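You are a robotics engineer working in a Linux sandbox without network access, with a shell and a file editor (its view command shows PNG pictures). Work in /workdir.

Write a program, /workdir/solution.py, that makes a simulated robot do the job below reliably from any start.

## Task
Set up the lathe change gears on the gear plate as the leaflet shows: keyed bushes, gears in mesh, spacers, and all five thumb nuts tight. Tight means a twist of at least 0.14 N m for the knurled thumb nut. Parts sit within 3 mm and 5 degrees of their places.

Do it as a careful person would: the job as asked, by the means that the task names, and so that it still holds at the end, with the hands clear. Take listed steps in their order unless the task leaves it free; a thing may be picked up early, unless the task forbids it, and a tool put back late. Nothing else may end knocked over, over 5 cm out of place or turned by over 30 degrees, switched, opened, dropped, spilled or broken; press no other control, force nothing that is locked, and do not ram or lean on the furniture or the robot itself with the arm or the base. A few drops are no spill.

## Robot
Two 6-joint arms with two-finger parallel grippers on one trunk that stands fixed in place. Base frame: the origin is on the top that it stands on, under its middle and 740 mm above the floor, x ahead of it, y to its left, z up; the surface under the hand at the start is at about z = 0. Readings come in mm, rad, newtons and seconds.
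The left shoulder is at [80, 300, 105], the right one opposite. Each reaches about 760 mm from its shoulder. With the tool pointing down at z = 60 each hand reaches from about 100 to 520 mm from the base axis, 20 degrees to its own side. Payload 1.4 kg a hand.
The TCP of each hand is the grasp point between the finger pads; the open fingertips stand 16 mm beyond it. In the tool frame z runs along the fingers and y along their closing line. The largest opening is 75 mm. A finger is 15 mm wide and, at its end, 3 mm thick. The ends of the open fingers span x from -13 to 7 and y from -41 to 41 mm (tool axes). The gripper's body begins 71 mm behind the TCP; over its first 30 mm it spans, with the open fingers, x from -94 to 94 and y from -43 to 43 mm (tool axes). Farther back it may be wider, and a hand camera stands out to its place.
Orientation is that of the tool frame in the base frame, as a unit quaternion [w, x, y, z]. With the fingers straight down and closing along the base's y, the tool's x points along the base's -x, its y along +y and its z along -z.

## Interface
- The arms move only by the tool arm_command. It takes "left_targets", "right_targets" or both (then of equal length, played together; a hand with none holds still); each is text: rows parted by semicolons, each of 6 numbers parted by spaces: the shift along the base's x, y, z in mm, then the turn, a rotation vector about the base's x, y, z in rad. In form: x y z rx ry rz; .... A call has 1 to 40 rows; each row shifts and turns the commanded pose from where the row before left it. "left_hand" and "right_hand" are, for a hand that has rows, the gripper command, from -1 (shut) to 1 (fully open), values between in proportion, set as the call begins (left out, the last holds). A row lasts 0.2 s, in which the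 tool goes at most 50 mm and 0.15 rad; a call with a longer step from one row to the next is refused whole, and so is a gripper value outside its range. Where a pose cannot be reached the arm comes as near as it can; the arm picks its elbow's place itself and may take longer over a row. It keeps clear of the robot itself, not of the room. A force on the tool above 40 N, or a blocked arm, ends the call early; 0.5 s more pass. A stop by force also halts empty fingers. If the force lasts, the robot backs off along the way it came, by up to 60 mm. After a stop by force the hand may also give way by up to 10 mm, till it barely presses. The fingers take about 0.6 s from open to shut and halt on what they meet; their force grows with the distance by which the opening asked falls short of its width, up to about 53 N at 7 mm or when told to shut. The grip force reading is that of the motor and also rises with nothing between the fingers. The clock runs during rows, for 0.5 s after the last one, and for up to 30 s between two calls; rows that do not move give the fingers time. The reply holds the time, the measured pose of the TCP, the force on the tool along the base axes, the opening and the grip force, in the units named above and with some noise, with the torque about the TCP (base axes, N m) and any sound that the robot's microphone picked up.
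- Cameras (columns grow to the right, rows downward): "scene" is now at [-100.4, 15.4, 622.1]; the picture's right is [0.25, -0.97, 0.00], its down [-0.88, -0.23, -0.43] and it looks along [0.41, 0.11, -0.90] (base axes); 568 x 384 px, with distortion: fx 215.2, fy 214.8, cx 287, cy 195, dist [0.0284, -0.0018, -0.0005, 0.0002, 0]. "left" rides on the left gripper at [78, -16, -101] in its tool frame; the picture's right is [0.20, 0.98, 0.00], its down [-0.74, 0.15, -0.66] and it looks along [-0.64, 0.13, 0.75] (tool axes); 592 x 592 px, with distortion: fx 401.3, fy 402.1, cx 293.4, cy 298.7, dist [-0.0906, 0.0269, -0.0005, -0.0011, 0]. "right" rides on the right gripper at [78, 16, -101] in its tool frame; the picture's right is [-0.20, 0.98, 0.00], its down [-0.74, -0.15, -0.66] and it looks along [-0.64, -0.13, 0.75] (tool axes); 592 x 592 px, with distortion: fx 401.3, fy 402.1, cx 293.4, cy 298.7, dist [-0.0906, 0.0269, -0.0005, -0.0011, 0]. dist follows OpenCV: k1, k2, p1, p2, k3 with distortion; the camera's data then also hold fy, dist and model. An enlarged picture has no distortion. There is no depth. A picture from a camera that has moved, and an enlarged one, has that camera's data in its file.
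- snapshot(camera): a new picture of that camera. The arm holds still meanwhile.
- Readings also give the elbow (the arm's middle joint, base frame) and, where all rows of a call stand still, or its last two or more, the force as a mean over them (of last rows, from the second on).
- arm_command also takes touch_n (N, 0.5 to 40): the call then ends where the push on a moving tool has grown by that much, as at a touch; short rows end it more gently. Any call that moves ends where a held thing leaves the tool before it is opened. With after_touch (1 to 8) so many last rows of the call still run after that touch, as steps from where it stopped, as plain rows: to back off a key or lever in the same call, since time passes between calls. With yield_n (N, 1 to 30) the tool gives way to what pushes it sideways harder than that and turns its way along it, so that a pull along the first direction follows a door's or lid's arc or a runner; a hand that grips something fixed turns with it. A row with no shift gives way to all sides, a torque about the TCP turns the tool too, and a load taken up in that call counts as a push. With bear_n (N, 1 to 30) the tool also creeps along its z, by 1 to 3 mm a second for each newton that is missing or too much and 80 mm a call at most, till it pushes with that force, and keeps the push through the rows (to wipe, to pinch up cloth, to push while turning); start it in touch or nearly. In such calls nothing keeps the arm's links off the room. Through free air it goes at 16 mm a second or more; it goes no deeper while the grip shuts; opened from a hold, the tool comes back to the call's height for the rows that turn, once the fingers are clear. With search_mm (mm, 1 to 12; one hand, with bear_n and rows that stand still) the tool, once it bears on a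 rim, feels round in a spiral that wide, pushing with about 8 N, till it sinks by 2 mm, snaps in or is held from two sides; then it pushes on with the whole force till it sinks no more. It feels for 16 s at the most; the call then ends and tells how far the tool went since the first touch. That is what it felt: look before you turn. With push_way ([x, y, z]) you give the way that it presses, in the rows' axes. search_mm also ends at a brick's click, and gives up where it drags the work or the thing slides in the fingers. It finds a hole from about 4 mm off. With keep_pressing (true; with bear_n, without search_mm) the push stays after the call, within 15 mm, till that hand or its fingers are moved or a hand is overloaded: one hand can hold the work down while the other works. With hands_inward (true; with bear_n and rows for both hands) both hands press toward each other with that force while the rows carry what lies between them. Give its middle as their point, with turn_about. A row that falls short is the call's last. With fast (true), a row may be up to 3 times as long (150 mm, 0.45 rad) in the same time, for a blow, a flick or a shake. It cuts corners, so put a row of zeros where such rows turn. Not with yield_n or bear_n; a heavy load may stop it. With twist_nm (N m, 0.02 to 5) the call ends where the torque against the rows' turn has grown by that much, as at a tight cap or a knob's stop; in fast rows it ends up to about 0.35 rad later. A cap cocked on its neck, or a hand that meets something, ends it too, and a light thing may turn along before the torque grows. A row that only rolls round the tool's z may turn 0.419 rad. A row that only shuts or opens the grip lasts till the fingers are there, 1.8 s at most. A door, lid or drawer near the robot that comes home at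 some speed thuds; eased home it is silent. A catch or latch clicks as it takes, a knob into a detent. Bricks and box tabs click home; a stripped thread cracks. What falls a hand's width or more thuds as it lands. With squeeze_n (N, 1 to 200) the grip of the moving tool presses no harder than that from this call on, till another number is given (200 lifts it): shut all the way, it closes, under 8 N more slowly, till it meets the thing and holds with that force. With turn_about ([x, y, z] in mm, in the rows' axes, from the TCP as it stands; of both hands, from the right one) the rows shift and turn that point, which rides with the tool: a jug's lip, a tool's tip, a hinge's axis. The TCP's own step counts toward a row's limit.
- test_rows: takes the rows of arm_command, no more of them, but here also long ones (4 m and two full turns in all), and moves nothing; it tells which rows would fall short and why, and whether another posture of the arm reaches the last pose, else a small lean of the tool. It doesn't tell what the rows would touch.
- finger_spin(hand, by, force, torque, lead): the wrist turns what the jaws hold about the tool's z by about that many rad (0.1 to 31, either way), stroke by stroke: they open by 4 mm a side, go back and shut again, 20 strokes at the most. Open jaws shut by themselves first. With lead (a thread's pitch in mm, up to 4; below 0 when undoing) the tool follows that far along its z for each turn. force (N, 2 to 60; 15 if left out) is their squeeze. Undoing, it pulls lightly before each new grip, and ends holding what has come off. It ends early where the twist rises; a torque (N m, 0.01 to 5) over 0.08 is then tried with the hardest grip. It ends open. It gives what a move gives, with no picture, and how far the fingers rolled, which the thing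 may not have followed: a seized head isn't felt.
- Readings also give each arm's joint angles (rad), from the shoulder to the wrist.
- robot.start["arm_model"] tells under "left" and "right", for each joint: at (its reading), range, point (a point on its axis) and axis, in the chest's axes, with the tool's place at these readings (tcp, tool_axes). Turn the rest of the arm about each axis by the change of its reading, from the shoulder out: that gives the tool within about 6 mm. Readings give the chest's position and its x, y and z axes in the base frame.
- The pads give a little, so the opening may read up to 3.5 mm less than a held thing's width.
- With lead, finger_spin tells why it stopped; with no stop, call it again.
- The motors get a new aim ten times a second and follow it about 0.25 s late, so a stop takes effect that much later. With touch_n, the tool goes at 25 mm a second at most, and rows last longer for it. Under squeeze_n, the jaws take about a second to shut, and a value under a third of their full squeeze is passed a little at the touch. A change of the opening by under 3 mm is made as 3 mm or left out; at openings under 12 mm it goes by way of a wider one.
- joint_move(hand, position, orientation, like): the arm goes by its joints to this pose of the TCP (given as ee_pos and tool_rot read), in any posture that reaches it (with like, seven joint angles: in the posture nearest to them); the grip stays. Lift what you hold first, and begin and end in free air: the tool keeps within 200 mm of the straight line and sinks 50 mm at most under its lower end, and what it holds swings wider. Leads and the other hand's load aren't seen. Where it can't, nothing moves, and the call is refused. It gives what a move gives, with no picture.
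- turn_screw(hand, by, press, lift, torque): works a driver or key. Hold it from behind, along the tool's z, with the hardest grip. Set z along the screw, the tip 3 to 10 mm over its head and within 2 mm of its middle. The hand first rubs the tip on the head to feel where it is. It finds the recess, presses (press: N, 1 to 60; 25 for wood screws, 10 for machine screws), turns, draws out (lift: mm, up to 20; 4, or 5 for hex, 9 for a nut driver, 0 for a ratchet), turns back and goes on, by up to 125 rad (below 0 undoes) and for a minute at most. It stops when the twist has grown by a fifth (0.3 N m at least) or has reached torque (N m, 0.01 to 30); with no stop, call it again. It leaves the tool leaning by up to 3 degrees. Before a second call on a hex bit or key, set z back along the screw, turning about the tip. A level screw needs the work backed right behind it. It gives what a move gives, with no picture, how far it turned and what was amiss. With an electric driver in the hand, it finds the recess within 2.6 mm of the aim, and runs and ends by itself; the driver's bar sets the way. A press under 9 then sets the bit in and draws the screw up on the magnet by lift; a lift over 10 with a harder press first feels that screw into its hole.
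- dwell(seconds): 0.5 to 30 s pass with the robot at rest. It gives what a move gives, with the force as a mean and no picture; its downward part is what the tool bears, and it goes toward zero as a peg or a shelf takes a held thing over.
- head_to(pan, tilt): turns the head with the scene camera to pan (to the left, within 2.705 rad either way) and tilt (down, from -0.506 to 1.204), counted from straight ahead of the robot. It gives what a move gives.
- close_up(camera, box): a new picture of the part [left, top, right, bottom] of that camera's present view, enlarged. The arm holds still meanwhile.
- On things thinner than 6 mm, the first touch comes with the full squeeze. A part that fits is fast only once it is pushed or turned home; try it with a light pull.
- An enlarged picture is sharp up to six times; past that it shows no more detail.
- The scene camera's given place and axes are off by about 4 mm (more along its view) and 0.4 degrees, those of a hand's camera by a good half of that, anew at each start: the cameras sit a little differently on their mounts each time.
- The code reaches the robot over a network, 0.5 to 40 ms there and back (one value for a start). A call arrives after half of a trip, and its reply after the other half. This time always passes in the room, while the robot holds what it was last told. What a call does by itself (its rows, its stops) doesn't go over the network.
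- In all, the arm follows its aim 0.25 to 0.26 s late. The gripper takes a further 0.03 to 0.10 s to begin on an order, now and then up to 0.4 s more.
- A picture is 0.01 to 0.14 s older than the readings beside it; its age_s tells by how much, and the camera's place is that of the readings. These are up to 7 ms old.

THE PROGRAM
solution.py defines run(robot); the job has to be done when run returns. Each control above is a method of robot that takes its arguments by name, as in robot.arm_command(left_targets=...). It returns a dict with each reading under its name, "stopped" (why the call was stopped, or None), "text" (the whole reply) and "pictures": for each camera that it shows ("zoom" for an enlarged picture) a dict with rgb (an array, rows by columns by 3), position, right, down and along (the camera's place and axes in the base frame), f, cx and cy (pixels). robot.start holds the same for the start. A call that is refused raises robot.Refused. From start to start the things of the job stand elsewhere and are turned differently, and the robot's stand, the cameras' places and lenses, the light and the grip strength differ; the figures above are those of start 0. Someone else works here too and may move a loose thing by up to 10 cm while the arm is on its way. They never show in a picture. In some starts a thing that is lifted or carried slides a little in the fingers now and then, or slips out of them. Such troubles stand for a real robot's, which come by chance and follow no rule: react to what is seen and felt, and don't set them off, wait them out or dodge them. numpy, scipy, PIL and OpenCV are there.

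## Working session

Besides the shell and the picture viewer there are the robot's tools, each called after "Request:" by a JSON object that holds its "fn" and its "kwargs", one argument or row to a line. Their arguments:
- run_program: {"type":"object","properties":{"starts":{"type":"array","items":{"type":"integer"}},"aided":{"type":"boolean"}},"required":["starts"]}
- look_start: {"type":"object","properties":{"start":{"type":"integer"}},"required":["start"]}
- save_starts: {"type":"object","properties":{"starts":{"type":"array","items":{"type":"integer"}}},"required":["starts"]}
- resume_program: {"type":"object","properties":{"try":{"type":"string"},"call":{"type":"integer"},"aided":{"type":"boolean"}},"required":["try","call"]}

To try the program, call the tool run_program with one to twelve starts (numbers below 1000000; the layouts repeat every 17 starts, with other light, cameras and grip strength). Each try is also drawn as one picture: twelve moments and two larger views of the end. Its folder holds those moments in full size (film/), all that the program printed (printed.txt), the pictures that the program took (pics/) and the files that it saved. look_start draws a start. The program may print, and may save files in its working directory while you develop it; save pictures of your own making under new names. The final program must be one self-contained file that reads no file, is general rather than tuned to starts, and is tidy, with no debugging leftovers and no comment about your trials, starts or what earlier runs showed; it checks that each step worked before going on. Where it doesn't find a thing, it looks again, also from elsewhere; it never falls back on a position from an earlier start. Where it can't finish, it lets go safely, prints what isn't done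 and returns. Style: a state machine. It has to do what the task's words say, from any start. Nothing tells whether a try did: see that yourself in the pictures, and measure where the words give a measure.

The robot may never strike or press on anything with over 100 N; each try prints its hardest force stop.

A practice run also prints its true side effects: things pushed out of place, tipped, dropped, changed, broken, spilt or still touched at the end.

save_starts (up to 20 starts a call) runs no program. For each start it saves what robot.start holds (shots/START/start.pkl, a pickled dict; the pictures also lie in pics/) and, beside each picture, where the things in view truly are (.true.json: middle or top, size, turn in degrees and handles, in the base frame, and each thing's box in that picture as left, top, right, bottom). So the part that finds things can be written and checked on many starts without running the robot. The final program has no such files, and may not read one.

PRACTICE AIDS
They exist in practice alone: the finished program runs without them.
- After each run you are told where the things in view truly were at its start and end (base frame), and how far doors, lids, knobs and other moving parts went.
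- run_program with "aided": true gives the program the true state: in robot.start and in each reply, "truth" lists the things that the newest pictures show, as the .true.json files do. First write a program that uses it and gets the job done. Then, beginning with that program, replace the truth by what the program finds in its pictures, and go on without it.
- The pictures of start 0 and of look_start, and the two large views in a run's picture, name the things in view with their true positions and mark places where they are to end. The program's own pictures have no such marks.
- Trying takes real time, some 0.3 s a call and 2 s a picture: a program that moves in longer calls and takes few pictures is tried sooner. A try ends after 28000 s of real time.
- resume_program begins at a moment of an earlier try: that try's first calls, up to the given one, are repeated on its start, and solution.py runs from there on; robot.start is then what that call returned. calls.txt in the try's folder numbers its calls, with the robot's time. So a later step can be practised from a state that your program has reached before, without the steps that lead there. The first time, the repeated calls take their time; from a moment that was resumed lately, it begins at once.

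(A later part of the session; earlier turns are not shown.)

```bash
cd /workdir; cat src/g_arm.py src/h_head.py
```

```text
from f_bench import *
# ---------------------------------------------------------------- the arms

FINGERTIP = 15.6
FULL_OPENING = 75.0
TRAVEL_ROOM = 16.0
STICKING = np.array([-5, 14, -13, 8, 8, -8]) * 1e-3
FINGER_BACK = np.array([(4.63, 0.12, 15.62), (-5.54, 0.04, 15.55), (-18, 0.03, 1.6), (-45.11, 1.81, -28.79)])
FINGER_FRONT = np.array([(4.63, 0.12, 15.62), (5.28, 2.68, 15.93), (5.58, 7.47, -11.89), (5.95, 18.56, -39.17)])
FINGER_ROOT = np.array([(6, 1, -12), (6, 26, -56), (6, 26, -72), (6, 1, -72), (-70, 1, -58), (-70, 26, -72)])
FINGER_BALLS = np.array([(x, y, z, radius) for z, y, radius, xs in [
    (14, 1.5, 1.6, (3.2, -0.5, -4.2)), (9, 2.2, 2.8, (2.5, -3, -8.5)), (2, 3, 3.2, (2.5, -6, -14)),
    (-7, 4, 4.5, (1.2, -10, -21)), (-19, 6, 7, (-1, -15, -30)), (-34, 9, 10, (-4, -23, -43)),
    (-56, 13, 17, (-9, -43, -78))] for x in xs])
HAND_BALLS = np.array([(-10, 26, -76, 19), (-10, -26, -76, 19), (-76, 26, -76, 19), (-76, -26, -76, 19),
                       (-48, 0, -105, 38), (-44, 0, -150, 34)], float)
CAMERA_BALLS = np.array([(83, 17, -106, 24), (50, 13, -110, 9), (15, 8, -114, 9)], float)


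class Setback(Exception):
    """A step did not work out."""


def finger_points(points, side, opening):
    points = np.array(points)
    points[:, 1] = side * (points[:, 1] + opening / 2)
    return points


def fingers_shape(opening):
    """The outlines of both fingers as the hand's camera sees them, in the tool's frame."""
    shape = Shape((1, 1), 1)
    for side, outline in itertools.product((-1, 1), (FINGER_BACK, FINGER_FRONT)):
        shape.wire(finger_points(outline, side, opening), 1)
    return shape.finish()


class Linkage:
    """An arm: a swivel, three parallel bends (shoulder, elbow, wrist), a side bend and a roll.

    The methods take one pose or set of angles, or an array of them.
    """

    def __init__(self, model, chest):
        used = norm(model["axis"], axis=1) > 0.5
        swivel, shoulder, elbow, wrist, side, roll = np.array(model["point"])[used] + chest
        axes = unit(np.array(model["axis"])[used])
        tool = pose(nearest_rotation(np.transpose(model["tool_axes"])), np.add(model["tcp"], chest))
        crossing = roll + axes[5] * (axes[5] @ (side - roll))
        self.base = swivel[:2]
        self.crossing = apply(inverse(tool), crossing)
        self.shoulder = np.array([norm(shoulder[:2] - self.base), shoulder[2]])
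        self.lengths = norm([elbow - shoulder, wrist - elbow, crossing - wrist], axis=1)
        signs = np.sign([axes[0, 2], 1, 1, 1, axes[4] @ np.cross(crossing - wrist, axes[3]),
                         axes[5] @ tool[:3, 2]])
        travel = np.array(model["range"])[used].T - np.array(model["at"])[used]
        self.low, self.high = np.sort(self.angles(tool) + signs * travel, 0)
        self.low[2] = max(self.low[2], 0.15)

    def angles(self, tool):
        crossing = tool[..., :3, :3] @ self.crossing + tool[..., :3, 3]
        swivel = heading_of(crossing[..., :2] - self.base)
        outward = np.stack([np.cos(swivel), np.sin(swivel), 0 * swivel], -1)
        x_axis, z_axis = tool[..., :3, 0], tool[..., :3, 2]
        pitch = np.arctan2((z_axis * outward).sum(-1), z_axis[..., 2]) % (2 * np.pi)
        side = np.arcsin(np.clip((z_axis * np.cross(UP, outward)).sum(-1), -1, 1))
        unrolled = outward * np.cos(pitch)[..., None] - UP * np.sin(pitch)[..., None]
        roll = np.arctan2((np.cross(unrolled, x_axis) * z_axis).sum(-1), (unrolled * x_axis).sum(-1))
        upper, lower, last = self.lengths
        out = norm(crossing[..., :2] - self.base, axis=-1) - last * np.sin(pitch) - self.shoulder[0]
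        up = crossing[..., 2] - last * np.cos(pitch) - self.shoulder[1]
        elbow = np.arccos(np.clip((out ** 2 + up ** 2 - upper ** 2 - lower ** 2) / (2 * upper * lower), -1, 1))
        lift = np.arctan2(out, up) - np.arctan2(lower * np.sin(elbow), upper + lower * np.cos(elbow))
        return np.stack([swivel, lift, elbow, pitch - lift - elbow, side, roll], -1)

    def skeleton(self, angles):
        """The places of the shoulder, the elbow, the wrist, the last two axes' crossing and their motor."""
        slants = np.cumsum(angles[..., [1, 2, 3, 3]] * (1, 1, 1, 0) - (0, 0, 0, np.pi / 2), -1)
        links = np.r_[self.lengths, 55][:, None] * np.stack([np.sin(slants), np.cos(slants)], -1)
        out, up = np.moveaxis(self.shoulder + np.cumsum(np.insert(links, 0, 0, axis=-2), -2), -1, 0)
        swivel = angles[..., :1]
        return np.stack([self.base[0] + out * np.cos(swivel), self.base[1] + out * np.sin(swivel), up], -1)

    def tool(self, angles):
        bends = np.stack([angles[..., 0], angles[..., 1:4].sum(-1), -angles[..., 4]], -1)
        rotation = (Rotation.from_euler("ZYX", bends) * Rotation.from_rotvec(angles[..., 5:] * UP)).as_matrix()
        return poses(rotation, self.skeleton(angles)[..., 3, :] - rotation @ self.crossing)

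    def balls(self, angles):
        """Balls (x, y, z, radius) that cover the links."""
        mix = np.array([(0.35, 0.65, 0, 0, 0), (0, 1, 0, 0, 0), (0, 0.75, 0.25, 0, 0), (0, 0.5, 0.5, 0, 0),
                        (0, 0.25, 0.75, 0, 0), (0, 0, 1, 0, 0), (0, 0, 0.3, 0.7, 0), (0, 0, 0, 0, 1)])
        centres = mix @ self.skeleton(angles)
        radii = np.array([45, 62, 62, 50, 45, 48, 42, 45.0])[:, None]
        return np.concatenate([centres, np.broadcast_to(radii, centres[..., :1].shape)], -1)

    def leeway(self, angles):
        """How far the nearest joint is from its end. A nearly straight elbow has little reach left to give."""
        return np.minimum((angles - self.low) * (1, 1, 0.35, 1, 1, 1), self.high - angles).min(-1)


class Arm:
    """Moves a hand by its true pose, which it learns to tell from the readings as it sees the plate."""

    def __init__(self, robot, side, bench):
        self.robot, self.side, self.bench = robot, side, bench
        self.linkage = Linkage(robot.start["arm_model"][side], robot.start["chest position"])
        self.hear(robot.start)
        self.aim = self.home = self.reading
        self.wide = View(robot.start["pictures"][side])
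        self.mount = inverse(self.reading) @ self.wide.pose
        self.held = self.hold = None
        # Unknown: the joints' zeros, the sag of three of them, the base's place and the hand's seat.
        self.errors = np.zeros(18)
        self.doubt = np.diag(np.r_[np.array([1.5, 1, 1.5, 3, 3, 3]) * DEG, [0.7 * DEG] * 3,
                                   5, 5, 1.5, [0.15 * DEG] * 2, [1.0] * 3, 0.15 * DEG] ** 2)

    # ---- readings

    def read(self, name):
        return self.reply[f"{self.side}_{name}"]

    def hear(self, reply):
        self.reply = reply
        self.reading = pose(Rotation.from_quat(np.roll(self.read("tool_rot"), -1)).as_matrix(), self.read("ee_pos"))

    @property
    def opening(self):
        return self.read("grip_width")

    @property
    def tool(self):
        return self.true_pose(self.reading, self.errors)

    @property
    def camera(self):
        return self.tool @ self.mount

    def angle_errors(self, angles, errors):
        out = norm(self.linkage.skeleton(angles)[..., :2] - self.linkage.base, axis=-1)
        levers = (out[..., [3, 3, 3]] - out[..., :3]) * (1, 1, 3) - (280, 190, 0)
        return errors[:6] + (errors[6:9] * levers / 200) @ np.eye(6)[1:4]

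    def true_pose(self, reading, errors):
        angles = self.linkage.angles(reading)
        tool = self.linkage.tool(angles + self.angle_errors(angles, errors))
        return nudge(np.r_[errors[9:14], 0]) @ tool @ nudge(np.r_[errors[14:], 0, 0])

    def angles_for(self, tools):
        """The joints' angles, as they would read, for true poses."""
        base, seat = nudge(np.r_[self.errors[9:14], 0]), nudge(np.r_[self.errors[14:], 0, 0])
        angles = true = self.linkage.angles(inverse(base) @ tools @ inverse(seat))
        for _ in range(3):
            angles = true - self.angle_errors(angles, self.errors)
        return angles

    def reading_for(self, tools):
        return self.linkage.tool(self.angles_for(tools))

    def learn(self, fit, place, *vague):
        """Takes in that a thing which stands at `place` was seen as in `fit`."""
        def miss(errors):
            return step_of(inverse(place) @ self.true_pose(self.reading, errors) @ self.mount @ fit.pose)

        self.errors, self.doubt = take_in(self.errors, self.doubt, miss, fit, *vague)

    # ---- room

    def balls(self, tools=None, opening=None, loaded=False):
        """Balls that cover the arm and the hand at these poses, and the held part if `loaded`."""
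        tools = self.tool if tools is None else tools
        opening = self.opening if opening is None else opening
        hand = [finger_points(FINGER_BALLS, side, opening) for side in (-1, 1)]
        hand += [HAND_BALLS, CAMERA_BALLS * (1, np.sign(self.mount[1, 3]), 1, 1)]
        if loaded and self.held:
            rims = np.vstack([ring(self.held.kind.radius - 3, 12), ring(self.held.kind.radius / 3, 4)])
            hand.append(carried(self.hold, at_height(at_height(rims, 3), 3)))
        return np.concatenate([carried(tools, np.vstack(hand)), self.linkage.balls(self.linkage.angles(tools))], -2)

    def room(self, tools, opening=None, skip=None, loaded=False, others=()):
        """The free distance round the arm at these poses. Only the fingers may come near the table."""
        balls = self.balls(tools, opening, loaded)
        heights = (balls[..., 2] - balls[..., 3])[..., 0 if loaded else 2 * len(FINGER_BALLS):]
        return np.minimum(self.bench.room(balls, skip, others), heights.min(-1))

    def leeway(self, tools):
        return self.linkage.leeway(self.angles_for(tools))

    def postures(self, swivels, radii, heights, tilts, rolls):
        """Tool poses for all combinations of these values, counted from the arm's base."""
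        swivel, radius, height, tilt, roll = grid(swivels, radii, heights, tilts, rolls).T
        places = np.c_[self.linkage.base + radius[:, None] * np.c_[np.cos(swivel), np.sin(swivel)], height]
        return hand_poses(places, swivel + roll, tilt)

    def route(self, goal):
        """True poses along a way of the joints to the goal that keeps clear of everything."""
        ends = np.array([self.true_pose(self.aim, self.errors), goal])
        first, last = self.linkage.angles(ends)
        margin = TRAVEL_ROOM if self.errors.any() else 2.5 * TRAVEL_ROOM
        others = [arm.balls() + (0, 0, 0, 15) for arm in self.bench.arms if arm is not self]
        end_balls, end_rooms = self.balls(ends), self.room(ends, loaded=True, others=others)

        def free(tools):
            away = norm(self.balls(tools)[:, None] - end_balls, axis=-1).mean(-1)
            needed = np.minimum((end_rooms - 2 + 0.15 * away).min(-1), margin)
            return self.room(tools, loaded=True, others=others) >= needed

        def between(start, end):
            count = int(abs(end - start) @ (500, 500, 350, 250, 200, 130) / 10) + 2
            return self.linkage.tool(np.linspace(start, end, count))

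        def passable(start, end):
            return free(between(start, end)).all()

        def short_cut(chain):
            reached = next(k for k in range(len(chain) - 1, 0, -1) if passable(chain[0], chain[k]))
            leg = between(chain[0], chain[reached])
            return leg if reached == len(chain) - 1 else np.vstack([leg, short_cut(chain[reached:])])

        if passable(first, last):
            return between(first, last)
        swivels = np.linspace(first[0], last[0], int(abs(last[0] - first[0]) / 0.3) + 2)
        stops = np.vstack([[raised(end, height) for end in ends for height in (20, 45, 80)],
                           self.postures(swivels, [160, 200, 250, 320, 400, 500, 600], [115, 160, 220, 320],
                                         [0, 0.4, 0.9], [-1.4, 0, 1.4])])
        stops = stops[self.leeway(stops) > 0.06]
        nodes = np.vstack([first, last, self.linkage.angles(stops[free(stops)])])
        weighted = nodes * (1.5, 1.5, 1, 0.7, 0.7, 0.5)
        costs = cdist(weighted, weighted) ** 1.5 + 0.02
        for _ in range(1000):
            lengths, parents = dijkstra(costs, indices=1, return_predecessors=True)
            if np.isinf(lengths[0]):
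                break
            chain = [0]
            while chain[-1] != 1 and passable(nodes[chain[-1]], nodes[parents[chain[-1]]]):
                chain.append(parents[chain[-1]])
            if chain[-1] == 1:
                return short_cut(nodes[chain])
            blocked = [chain[-1], parents[chain[-1]]]
            costs[blocked] *= 1.2
            costs[:, blocked] *= 1.2
            costs[blocked, blocked[::-1]] = 0
        raise Setback(f"the {self.side} arm finds no free way")

    # ---- motion

    def rows(self, readings):
        steps = [offset(after, before) for before, after in zip([self.aim, *readings], readings)]
        return {f"{self.side}_targets": ";".join(" ".join(f"{value:.5f}" for value in step) for step in steps)}

    def play(self, readings, **options):
        """Sends the hand through poses (as they would read), one a row. Gives the reason of a stop."""
        for first in range(0, len(readings), 40):
            batch = readings[first:first + 40]
            self.hear(self.robot.arm_command(**self.rows(batch), **options))
            self.aim = batch[-1]
            if self.reply["stopped"] or "out of reach" in self.reply["text"]:
                self.aim = self.reading
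                return self.reply["stopped"] or "out of reach"
        return None

    def follow(self, readings, **options):
        if stop := self.play(readings, **options):
            raise Setback(f"the {self.side} arm did not get through: {stop}")

    def can_reach(self, tool):
        """Whether the robot would let the hand go straight to this pose."""
        return "fall short" not in self.robot.test_rows(**self.rows(self.line(tool, 15)[:40]))["text"]

    def travel(self, goal):
        readings = self.reading_for(self.route(goal))
        steps = np.array([offset(after, before) for before, after in zip(readings, readings[1:])])
        shares = np.maximum(norm(steps[:, :3], axis=1) / 42, norm(steps[:, 3:], axis=1) / 0.145)
        chosen, spent = [], 0.0
        for reading, share in zip(readings, shares):
            if spent + share > 1:
                chosen.append(reading)
                spent = 0.0
            spent += share
        self.follow(chosen + [readings[-1]] * 3)

    def line(self, tool, pace):
        """Readings along a straight way to a true pose, `pace` mm apart at most."""
        if self.leeway(tool) < min(0, self.linkage.leeway(self.linkage.angles(self.aim))):
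            raise Setback(f"the {self.side} arm doesn't reach that far")
        way = offset(self.reading_for(tool), self.aim)
        count = int(max(norm(way[:3]) / pace, norm(way[3:]) / min(pace / 60, 0.1))) + 1
        return [shifted(self.aim, way * (row + 1) / count) for row in range(count)]

    def shaken(self, readings, strengths):
        """The poses with a to and fro of the joints laid over them, which undoes their sticking."""
        shakes = np.outer(strengths * (-1.0) ** np.arange(len(readings)), STICKING)
        angles = self.linkage.angles(np.array(readings)) + shakes
        return list(self.linkage.tool(np.clip(angles, self.linkage.low + 0.003, self.linkage.high - 0.003)))

    def move(self, tool, pace=15.0):
        self.follow(self.line(tool, pace))

    def settle(self, tool, within=0.6):
        """Brings the hand to a pose in free air as exactly as it can be done."""
        pushed = np.zeros(6)
        for _ in range(4):
            way = self.line(tool, 12)
            self.follow(way[:-1] + self.shaken([way[-1]] * 11, np.r_[np.linspace(2, 0.5, 8), 0, 0, 0]))
            miss = offset(self.reading, self.aim)
            note('   settle', deg(miss))  #D
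            if pushed[:3] @ (miss[:3] - pushed[:3] / 2) > 0 and pushed[:3] @ self.read("wrist_force") > 30:
                self.aim = shifted(self.aim, -pushed)
                raise Setback(f"something is in the way of the {self.side} hand")
            pushed = miss * (1.0 if norm(miss[:3]) > 2 else 0.6)
            self.aim = shifted(self.aim, pushed)
            if norm(miss[:2]) < within and abs(miss[2]) < 2 * within and norm(miss[3:]) < within * DEG:
                break

    def glide(self, tool, pace=1.5):
        """Moves slowly and without sticking, so that the hand follows the line and gives way easily."""
        way = self.line(tool, pace)
        self.follow(self.shaken(way + [way[-1]] * 4, np.r_[np.full(len(way), 1.5), 1.2, 0.9, 0.6, 0]))

    def grip(self, opening, force=200):
        share = 2 * min(opening, FULL_OPENING) / FULL_OPENING - 1
        self.play([self.aim], squeeze_n=force, **{f"{self.side}_hand": share})

    # ---- pictures

    def look(self, at=None, radius=0.0):
        """A picture with the fingers masked; enlarged round the point `at` if that is given."""
        if at is None:
            view = View(self.robot.snapshot(camera=self.side)["pictures"][self.side])
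        else:
            box = self.wide.box_round(apply(inverse(self.camera), at), radius)
            view = View(self.robot.close_up(camera=self.side, box=box)["pictures"]["zoom"])
        margin = int(view.focal[0] / 80) + 1
        tip = np.vstack([FINGER_BACK[:3], FINGER_FRONT[:3]])
        rest = np.vstack([FINGER_BACK[2:], FINGER_FRONT[2:], FINGER_ROOT])
        for side, points in itertools.product((-1, 1), (tip, rest)):
            view.cover(apply(inverse(self.mount), finger_points(points, side, self.opening)), margin)
        return view

    def find_mount(self):
        """Finds where the camera really sits from how it sees the fingers."""
        box = [int(value) for value in np.tile(self.wide.size, 2) * (0.24, 0.26, 0.76, 0.78)]
        views = [View(self.robot.snapshot(camera=self.side)["pictures"][self.side]),
                 View(self.robot.close_up(camera=self.side, box=box)["pictures"]["zoom"])]
        fit = fit_pose(views, [(fingers_shape(self.opening), np.eye(4))], inverse(self.mount),
                       [3] * 3 + [0.2 * DEG] * 3, [6, 5, 4, 3, 2, 1.5, 1, 0.6, 0.4])
        note('mount', self.side, fit.share, deg(offset(inverse(fit.pose), self.mount)))  #D
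        if fit.share > 0.6:
            self.mount = inverse(fit.pose)
        return fit.share > 0.6
from g_arm import *
# ---------------------------------------------------------------- the head

FAR_MERIT = 0.95


class Head:
    """The scene camera. It learns how it really sits by looking at the plate from several sides."""

    def __init__(self, robot, bench):
        self.robot, self.bench = robot, bench
        self.wide = View(robot.start["pictures"]["scene"])
        self.seat = np.eye(4)

    @property
    def camera(self):
        return self.wide.pose @ self.seat

    def turn(self, pan, tilt=1.2):
        self.robot.head_to(pan=float(np.clip(wrap(pan), -2.7, 2.7)), tilt=tilt)
        self.wide = View(self.robot.snapshot(camera="scene")["pictures"]["scene"])

    def bearing(self, point):
        return heading_of(point[:2] - MAST[-1, :2])

    def sees(self, point):
        seen = apply(inverse(self.camera), point)
        return seen[2] > 0 and self.wide.shows(self.wide.project(seen), 35)

    def look(self, at, radius):
        box = self.wide.box_round(apply(inverse(self.camera), at), radius)
        view = View(self.robot.close_up(camera="scene", box=box)["pictures"]["zoom"])
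        view.pose = self.camera
        return view

    def find_fixtures(self):
        """Finds the plate and the leaflet in the present picture."""
        plate = find_plate(self.wide)
        place = self.camera @ plate.pose
        close = self.look(place[:3, 3], 175)
        plate = fit_on_table(close, PLATE, [place, place @ upright(0, 0, 0, np.pi)])
        leaflet = find_leaflet(self.wide, self.camera @ plate.pose)
        self.bench.plate, self.bench.leaflet = self.camera @ plate.pose, self.camera @ leaflet.pose
        note('fixtures', plate.share, leaflet.share)  #D
        return plate.share > 0.55 and leaflet.share > 0.45

    def calibrate(self):
        """Finds the camera's seat, and with it the exact places of the plate and the leaflet."""
        rough, leaflet = self.bench.plate, inverse(self.bench.plate) @ self.bench.leaflet
        values, doubt = np.zeros(10), np.diag(np.r_[3, 3, 5, [0.5 * DEG] * 3, 20, 20, 0.3, 0.05] ** 2)
        for aside, tilt in ((-1.0, 1.15), (0, 0.65), (1.0, 1.15), (0, 1.2)):
            self.turn(self.bearing(rough[:3, 3]) + aside, tilt)
            fit = refit_plate([self.look(rough[:3, 3], 175)], inverse(self.camera) @ self.bench.plate, 25)

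            def miss(trial):
                return step_of(inverse(rough @ upright(*trial[6:])) @ self.wide.pose @ nudge(trial[:6]) @ fit.pose)

            note('head', fit.share, deg(miss(values)))  #D
            if fit.share > 0.5:
                values, doubt = take_in(values, doubt, miss, fit)
                self.seat, self.bench.plate = nudge(values[:6]), rough @ upright(*values[6:])
        note('head seat', deg(values[:6]), values[6:])  #D
        self.bench.leaflet = self.bench.plate @ leaflet

    def search(self, wanted, near, aside=None):
        """Looks over the table, from a point outward, till the loose parts include the wanted kinds."""
        spots = at_height(grid(np.arange(-7, 8), np.arange(-7, 8)) @ [(200, 0), (100, 173)] + near[:2], 0)
        spots = spots[norm(spots - self.bench.plate[:3, 3], axis=1) < 640]
        spots = sorted(spots, key=lambda spot: norm(spot - near))
        if aside is not None:
            self.turn(aside)
            spots = [spot for spot in spots if self.sees(spot)]
        while spots and wanted - Counter(part.kind for part in self.bench.loose):
            spot = spots.pop(next((k for k, spot in enumerate(spots[:8]) if self.sees(spot)), 0))
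            if not self.sees(spot):
                self.turn(self.bearing(spot), min(np.arctan2(MAST[-1, 2], norm(spot[:2] - MAST[-1, :2])), 1.2))
            gather_parts(self.bench, self.look(spot, 145), self.camera, spot, wanted)


def gather_parts(bench, view, camera, spot, wanted):
    """Adds the wanted parts that an enlarged picture shows round a spot of the table to the loose ones."""
    view.cover(apply(inverse(camera) @ bench.leaflet, on_leaflet(LEAFLET_FACE)), 5)
    rings = round_things(view, camera, spot[:2] - 170, spot[:2] + 170)
    for point in rings[np.argsort(-rings[:, 0]), 1:][:20]:
        taken = any(norm(point[:2] - part.middle[:2]) < part.kind.radius + 11 for part in bench.loose)
        if taken or bench.from_plate(point) < 5:
            continue
        kind, fit = identify(view, camera, point)
        place = camera @ fit.pose
        whole = fit.count > 0.8 * len(visible_edges([(kind.shape, np.eye(4))], fit.pose, room=1.0)[0])
        if fit.merit > 0.85: note('  found', kind.name, '%.2f' % fit.merit, whole, place[:3, 3], round(yaw_of(place) / DEG))  #D
        if whole and fit.merit > FAR_MERIT:
            bench.loose.append(Part(kind, upright(*place[:2, 3], 0, yaw_of(place)), fit.merit))
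            bench.table.append(place[:2, 3])
            alike = [part for part in bench.loose if part.kind is kind]
            if len(alike) > wanted[kind]:
                bench.loose.remove(min(alike, key=lambda part: part.merit))
```

```bash
cd /workdir; cat src/j_stud.py src/f_bench.py
```

```text
from i_hand import *
# ---------------------------------------------------------------- work on a stud

LOWER = PLATE_TOP + FLANGE
UPPER = LOWER + GEAR_HEIGHT
BUSH_TOP = PLATE_TOP + BUSH_HEIGHT
THREAD_START = 57.0
THREAD_PITCH = 1.25
TIGHTENING = 0.26         # N m beyond the friction of the wrist


@dataclass
class Step:
    kind: Kind
    stud: int
    seat: float               # the height of the part's underside when it is home
    mate: int = None          # the stud with the gear that this one has to mesh with

    def __str__(self):
        return f"{self.kind.name} on stud {self.stud + 1}"

    def place(self, yaw, height=None):
        return upright(*STUDS[self.stud], self.seat if height is None else height, yaw)

    def meshed(self, yaw, stud, teeth, other_yaw):
        """The yaw nearest to this one in which the gear meshes with one on another stud."""
        line = heading_of(STUDS[stud] - STUDS[self.stud])
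        phase = (line - yaw) * self.kind.teeth + (line + np.pi - other_yaw) * teeth
        return yaw + wrap(phase - np.pi) / self.kind.teeth


STEPS = [*(Step(BUSH, stud, PLATE_TOP) for stud in range(5)),
         Step(GEARS[24], 2, LOWER), Step(GEARS[25], 1, LOWER, mate=2), Step(GEARS[22], 0, LOWER, mate=1),
         Step(GEARS[27], 4, LOWER), Step(GEARS[20], 3, LOWER, mate=4),
         Step(GEARS[28], 3, UPPER), Step(GEARS[26], 2, UPPER, mate=3),
         *(Step(SPACER, stud, UPPER) for stud in (0, 1, 4)),
         *(Step(NUT, stud, SHOULDER) for stud in range(5))]


class Fitting:
    """One hand putting one step's part on its stud. Heights and yaws are the part's, in the plate's frame."""

    def __init__(self, hand, step):
        self.hand, self.step, self.bench = hand, step, hand.bench
        self.yaw, self.tight = 0.0, False
        self.headings = self.free_headings()

    # ---- planning

    def upright_tools(self, plate, headings, height):
        grasp = grasps_of(self.step.kind)[0]
        return hand_poses(apply(plate, (*STUDS[self.step.stud], height)), headings, 0, inverse(grasp)[:3, 3])

    def free_headings(self):
        """For a nut the widest sweep of the hand over the stud, clockwise; else all headings, best first."""
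        swivel = heading_of(apply(self.bench.plate, (*STUDS[self.step.stud], 0))[:2] - self.hand.linkage.base)
        headings = swivel + np.linspace(1.8, -1.8, 37)
        efforts = self.hand.effort(self.upright_tools(self.bench.plate, headings, self.step.seat),
                                   self.step.kind.width + FINGER_PLAY)
        if self.step.kind is not NUT:
            return headings[np.argsort(efforts)]
        runs, count = ndimage.label(np.isfinite(efforts))
        return max((headings[runs == run + 1] for run in range(count)), key=len, default=headings[:1])

    def entry_yaws(self, grasps):
        """The yaw in which the part goes on, for each way of holding it."""
        if self.step.kind in (BUSH, NUT):
            return self.headings[0] - hand_heading(grasps) - yaw_of(self.bench.plate)
        return np.full(len(grasps), yaw_of(self.bench.stacks[self.step.stud][0].pose))

    def effort(self, grasps):
        """How awkward the step is for each way of holding the part."""
        places = np.array([self.step.place(yaw) for yaw in self.entry_yaws(grasps)])
        fit = tilt_of(grasps) < (0.12 if self.step.kind is NUT else 0.42)
        efforts = np.full(len(grasps), np.inf)
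        if len(self.headings) > 10 and fit.any():
            efforts[fit] = self.hand.effort((self.bench.plate @ places @ grasps)[fit], self.step.kind.width + 9)
        return efforts

    # ---- lowering

    def tool_at(self, height, extra_yaw=0.0):
        return self.hand.plate @ self.step.place(self.yaw + extra_yaw, height) @ inverse(self.hand.hold)

    @property
    def part_pose(self):
        return inverse(self.hand.plate) @ self.hand.tool @ self.hand.hold

    @property
    def height(self):
        return self.part_pose[2, 3]

    def measure(self):
        self.hand.see_plate(close=[self.hand.see_held()])

    def align(self, height, within):
        for _ in range(3):
            self.hand.settle(self.tool_at(height), within)
            self.measure()
            miss = offset(self.part_pose, self.step.place(self.yaw, height))
            note(' align', height, deg(miss))  #D
            if norm(miss[:2]) < within and abs(miss[2]) < 2 * within and norm(miss[3:]) < 1.2 * within * DEG:
                return
        self.hand.settle(self.tool_at(height), within)

    def lower(self, bottom):
        """Lowers the part stage by stage, till it is at the bottom or is held up."""
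        for height in np.r_[np.arange(self.height - 6, bottom + 2, -6), bottom]:
            self.hand.glide(self.tool_at(height))
            note(' lower %.1f' % height, deg(offset(self.part_pose, self.step.place(self.yaw, 0))), self.hand.read('wrist_force'))  #D
            if self.height > height + 4:
                return

    def wiggle(self):
        """Rocks the part to and fro under a light push."""
        height, phases = self.height - 5, np.linspace(0, 2 * np.pi, 40)
        tools = [shifted(self.tool_at(height, 6 * DEG * np.sin(phase)),
                         2 * np.sin(phase / 2) * np.array([np.cos(5 * phase), np.sin(5 * phase), 0]))
                 for phase in phases]
        self.hand.follow(self.hand.shaken(self.hand.reading_for(np.array(tools)), 1.5 * (phases < 6.2)))
        note(' wiggled', deg(offset(self.part_pose, self.step.place(self.yaw, 0))))  #D

    def pass_down(self, top, bottom, find_yaw, within=0.8, push=0.0):
        """Brings the part from `top` down to `bottom`, anew and a little turned where it is held up."""
        for extra in np.array([0, 0, 2, -2]) * DEG:
            self.yaw = find_yaw() + extra
            self.align(top, within)
            self.lower(bottom - push)
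            if self.height > bottom + 2:
                self.wiggle()
                self.lower(bottom - push)
            if self.height < bottom + 2:
                return
            self.hand.glide(self.tool_at(top), 2)
        raise Setback(f"the {self.step} doesn't go down")

    def mesh_yaw(self):
        mate = self.bench.stacks[self.step.mate][-1]
        seen = self.hand.see_placed(mate)
        if seen is not None:
            mate.pose = upright(*mate.pose[:3, 3], yaw_of(seen))
        return self.step.meshed(self.yaw, self.step.mate, mate.kind.teeth, yaw_of(mate.pose))

    def put_on(self):
        """Carries the held part to the stud and lowers it as far as it goes."""
        hand, step = self.hand, self.step
        hand.plate = self.bench.plate
        entry = self.yaw = self.entry_yaws(inverse(hand.hold)[None])[0]
        hand.travel(self.tool_at(STUD_TOP + 24))
        if step.kind in (BUSH, NUT):
            self.pass_down(STUD_TOP + 4, THREAD_START if step.kind is NUT else step.seat, lambda: entry, 1.1, 4)
            return
        self.pass_down(STUD_TOP + 5, BUSH_TOP + 3, lambda: entry, within=2)
        if step.mate is None:
            self.pass_down(BUSH_TOP + 3, step.seat, lambda: entry, push=4)
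        elif step.seat == UPPER:
            self.pass_down(BUSH_TOP + 3, step.seat, self.mesh_yaw, push=4)
        else:
            self.pass_down(BUSH_TOP + 3, UPPER + 3, lambda: entry)
            self.pass_down(UPPER + 3, step.seat, self.mesh_yaw, push=4)

    def turn_for(self, later):
        """Turns the seated gear so that a later one finds both its teeth and its key."""
        key = yaw_of(self.bench.stacks[later.stud][-1].pose)
        self.yaw = self.step.meshed(self.yaw, later.stud, later.kind.teeth, key)
        self.align(self.step.seat + 1, 0.6)
        self.lower(self.step.seat - 2)

    # ---- screwing

    def twist(self, headings, height, **options):
        """Turns the hand over the stud through these headings."""
        return self.hand.play(list(self.hand.reading_for(self.upright_tools(self.hand.plate, headings, height))),
                              **options)

    @property
    def torque(self):
        return self.hand.read("moment")[2]

    def screw_down(self):
        """Turns the held nut down its thread, stroke by stroke, till it is tight."""
        hand = self.hand
        first, last = self.headings[[0, -1]]
        sweep = np.linspace(first, last, int((first - last) / 0.14) + 2)
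        height = due = min(self.height, THREAD_START)
        free_torques = []
        while True:
            start = hand_heading(hand.tool)
            hand.glide(self.upright_tools(hand.plate, first, height - 2))
            stop = self.twist(sweep[1:], height - 2, twist_nm=0.15)
            turned = (start - hand_heading(hand.tool) + 0.5) % (2 * np.pi) - 0.5
            height = max(height - THREAD_PITCH * turned / (2 * np.pi), SHOULDER)
            note(' stroke', stop, '%.2f h %.1f tq %.3f' % (turned, height, self.torque), hand.opening, deg(offset(hand.tool, self.upright_tools(hand.plate, hand_heading(hand.tool), height))))  #D
            if not stop:
                free_torques.append(self.torque)
            elif "torque" not in stop:
                raise Setback(f"the {self.step} can't be turned: {stop}")
            elif height < SHOULDER + 2:
                self.tight = self.tighten(first - turned, last, height, np.median([0.1, *free_torques]))
                if self.tight:
                    return
            due -= THREAD_PITCH * (first - last) / (2 * np.pi)
            if height > due + 4:
                self.twist(sweep[sweep > first - turned][::-1], height)
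                raise Setback(f"the {self.step} doesn't run down its thread")
            hand.glide(hand.tool)
            height = self.grip_anew(height)

    def tighten(self, heading, last, height, friction):
        """Turns on in small steps till the nut bears the tightening torque, or the sweep is used up."""
        for angle in np.arange(heading, last, -0.1):
            self.twist(np.array([angle - 0.05, angle - 0.1]), height - 1)
            note('  tighten %.2f tq %.3f' % (wrap(hand_heading(self.hand.tool) - heading), self.torque), friction, self.hand.opening)  #D
            if self.torque - friction > TIGHTENING:
                return True
        return False

    def take_up_again(self, height):
        """Grips a nut that is on its thread but not yet tight."""
        self.hand.travel(self.upright_tools(self.hand.plate, self.headings[0], height + 30))
        self.hand.grip(NUT.width + FINGER_PLAY)
        self.hand.see_plate()
        self.hand.settle(self.upright_tools(self.hand.plate, self.headings[0], height + 20), 1.5)
        self.hand.glide(self.upright_tools(self.hand.plate, self.headings[0], height + 2), 3)
        self.grip_anew(height)

    def grip_anew(self, height):
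        """Opens, turns back, looks how high the nut is and grips it again. Gives that height."""
        hand = self.hand
        hand.grip(NUT.width + FINGER_PLAY)
        hand.held = None
        first = self.headings[0]
        now = first - (first - hand_heading(hand.tool) + 0.5) % (2 * np.pi) + 0.5
        if stop := self.twist(np.linspace(now, first, int(abs(first - now) / 0.4) + 2)[1:], height + 2, fast=True):
            raise Setback(f"the hand didn't turn back: {stop}")
        hand.settle(self.upright_tools(hand.plate, first, height), 0.8)
        seen = hand.see_placed(Part(NUT, self.step.place(0, height)))
        if seen is None:
            raise Setback(f"the {self.step} is gone")
        note(' nut at', seen[:3, 3] - (*STUDS[self.step.stud], 0))  #D
        hand.close_on(NUT, NUT.width)
        hand.held, hand.hold = Part(NUT, hand.plate @ seen), inverse(hand.tool) @ hand.plate @ seen
        return seen[2, 3]
from e_find import *
# ---------------------------------------------------------------- what stands on the bench

MAST = np.array([(0, 0, 15, 51)] + [(-0.25 * z, 0, z, 40) for z in range(60, 640, 30)], float)
ARM_FOOT_CORE, ARM_FOOT_RADIUS = np.array([10.0, 74.0, 40.0]), 41.0
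ARM_BASE_RADIUS, ARM_BASE_HEIGHT = 68.0, 150.0


@dataclass(eq=False)
class Part:
    kind: Kind
    pose: np.ndarray          # in the base frame while it is loose, in the plate's frame on a stud
    merit: float = np.inf     # how well it suited the picture, so long as it was seen only from afar
    upset: bool = False       # whether it may lie quite otherwise than noted

    @property
    def middle(self):
        return apply(self.pose, self.kind.middle)

    @property
    def stands(self):
        return lean_of(self.pose) < 5 * DEG

    @property
    def post(self):
        """The upright cylinder (x, y, radius, height) round it."""
        radius, half, lean = self.kind.radius, self.kind.height / 2, lean_of(self.pose)
        x, y, z = self.middle
        return x, y, np.hypot(radius, half * np.sin(lean)), z + radius * np.sin(lean) + half * abs(np.cos(lean))


def outside(*gaps):
    """The distance from a convex body, given those from its pairs of faces."""
    gaps = np.stack(np.broadcast_arrays(*gaps))
    return norm(np.maximum(gaps, 0), axis=0) + np.minimum(gaps.max(0), 0)


class Bench:
    """Knows where things are, and how much room they leave."""

    def __init__(self):
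        self.plate = self.leaflet = None
        self.arms, self.loose = [], []
        self.stacks = [[] for _ in STUDS]
        self.table = [(0.0, 0.0)]             # points that are known to lie on the table

    def on_table(self, points, margin):
        corners = [apply(self.plate, at_height(SQUARE * PLATE_HALF, 0))[:, :2],
                   apply(self.leaflet, on_leaflet(LEAFLET_FACE[:2]))[:, :2]]
        hull = cv2.convexHull(np.float32(np.vstack([self.table, *corners, *(arm.linkage.base for arm in self.arms)])))
        return np.array([cv2.pointPolygonTest(hull, tuple(point[:2]), True) for point in points]) > margin

    def placed(self):
        """The parts on the studs, in the base frame."""
        return [Part(part.kind, self.plate @ part.pose) for stack in self.stacks for part in stack]

    def knows(self, kind, point):
        """Whether a part of this kind is known to be at a point."""
        return any(part.kind is kind and norm(part.middle - point) < 10 for part in self.loose + self.placed())

    def over_stud(self, part):
        return norm(STUDS - apply(inverse(self.plate), part.middle)[:2], axis=1).min() < 9

    def lay(self, part, place):
        """Notes how a loose part was seen to lie, leaving out what can only be an error of sight."""
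        if part.kind.reversible and lean_of(place) > 2:
            place = place @ pose(turn((np.pi, 0, 0)), 2 * part.kind.middle)
        if Part(part.kind, place).stands:
            place = upright(*place[:3, 3], yaw_of(place))
        else:
            place = place @ pose(turn_z(-yaw_of(inverse(part.pose) @ place)))
        sunk = -self.from_plate(part.kind.outline(place)).min()
        part.pose = raised(place, max(sunk, 0) * (apply(place, part.kind.middle)[2] > PLATE_TOP))
        if part not in self.loose:
            self.loose.append(part)

    def posts(self, skip=None):
        """Upright cylinders (x, y, radius, height) round the studs, the bolts and the parts."""
        posts = [(*apply(self.plate, (*stud, 0))[:2], 5, STUD_TOP) for stud in STUDS]
        posts += [(*apply(self.plate, (*bolt, 0))[:2], 7, 12) for bolt in BOLTS]
        return np.array(posts + [part.post for part in self.placed() + self.loose if part is not skip])

    def from_plate(self, points):
        x, y, z = np.moveaxis(apply(inverse(self.plate), points), -1, 0)
        return np.minimum(outside(abs(x) - PLATE_HALF[0], abs(y - 2) - PLATE_HALF[1], z - 5),
                          outside(abs(x) - 128, abs(y) - 58, z - PLATE_TOP))

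    def from_leaflet(self, points):
        x, y, z = np.moveaxis(apply(inverse(self.leaflet), points), -1, 0)
        sine, cosine = np.sin(LEAFLET_LEAN), np.cos(LEAFLET_LEAN)
        beside = abs(x) - LEAFLET_SIZE[0] / 2
        card = outside(beside, abs(z * sine - y * cosine), y * sine + z * cosine - LEAFLET_SIZE[1], -y)
        return np.minimum(card - np.clip(2 + z / 6, 2, 12), outside(beside, -y, y - LEAFLET_DEPTH, z) - 3)

    def from_robot(self, points, others=()):
        """The distance from the mast, the arms' bases and other sets of balls."""
        balls = np.vstack([MAST, *others])
        gaps = [(cdist(points.reshape(-1, 3), balls[:, :3]) - balls[:, 3]).min(1).reshape(points.shape[:-1])]
        for arm in self.arms:
            away = abs(points - (*arm.linkage.base, 0))
            gaps += [outside(norm(away[..., :2], axis=-1) - ARM_BASE_RADIUS, away[..., 2] - ARM_BASE_HEIGHT),
                     outside(*np.moveaxis(away - ARM_FOOT_CORE, -1, 0)) - ARM_FOOT_RADIUS]
        return np.min(gaps, 0)

    def room(self, balls, skip=None, others=()):
        """For each set of balls, its distance from the nearest thing that stands on the table."""
        points, posts = balls[..., :3], self.posts(skip)
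        gaps = np.min([self.from_plate(points), self.from_leaflet(points), self.from_robot(points, others)], 0)
        low = points[..., 2] - balls[..., 3] < posts[:, 3].max() + 40
        beside = cdist(points[low, :2], posts[:, :2]) - posts[:, 2]
        gaps[low] = np.minimum(gaps[low], outside(beside, points[low, 2:] - posts[:, 3]).min(1))
        return (gaps - balls[..., 3]).min(-1)

    def hidden(self, part, eyes):
        """Whether something stands close by between a part and each of these points."""
        points = part.middle + unit(eyes - part.middle)[:, None] * np.array([10, 20, 30, 45, 60])[:, None]
        return self.room(np.insert(points, 3, 0, axis=-1), part) < 0

    def blockers(self, plate, skip=None):
        """The parts on the studs as (shape, pose), given the plate's pose."""
        return [(part.kind.shape, plate @ part.pose) for stack in self.stacks for part in stack if part is not skip]
```

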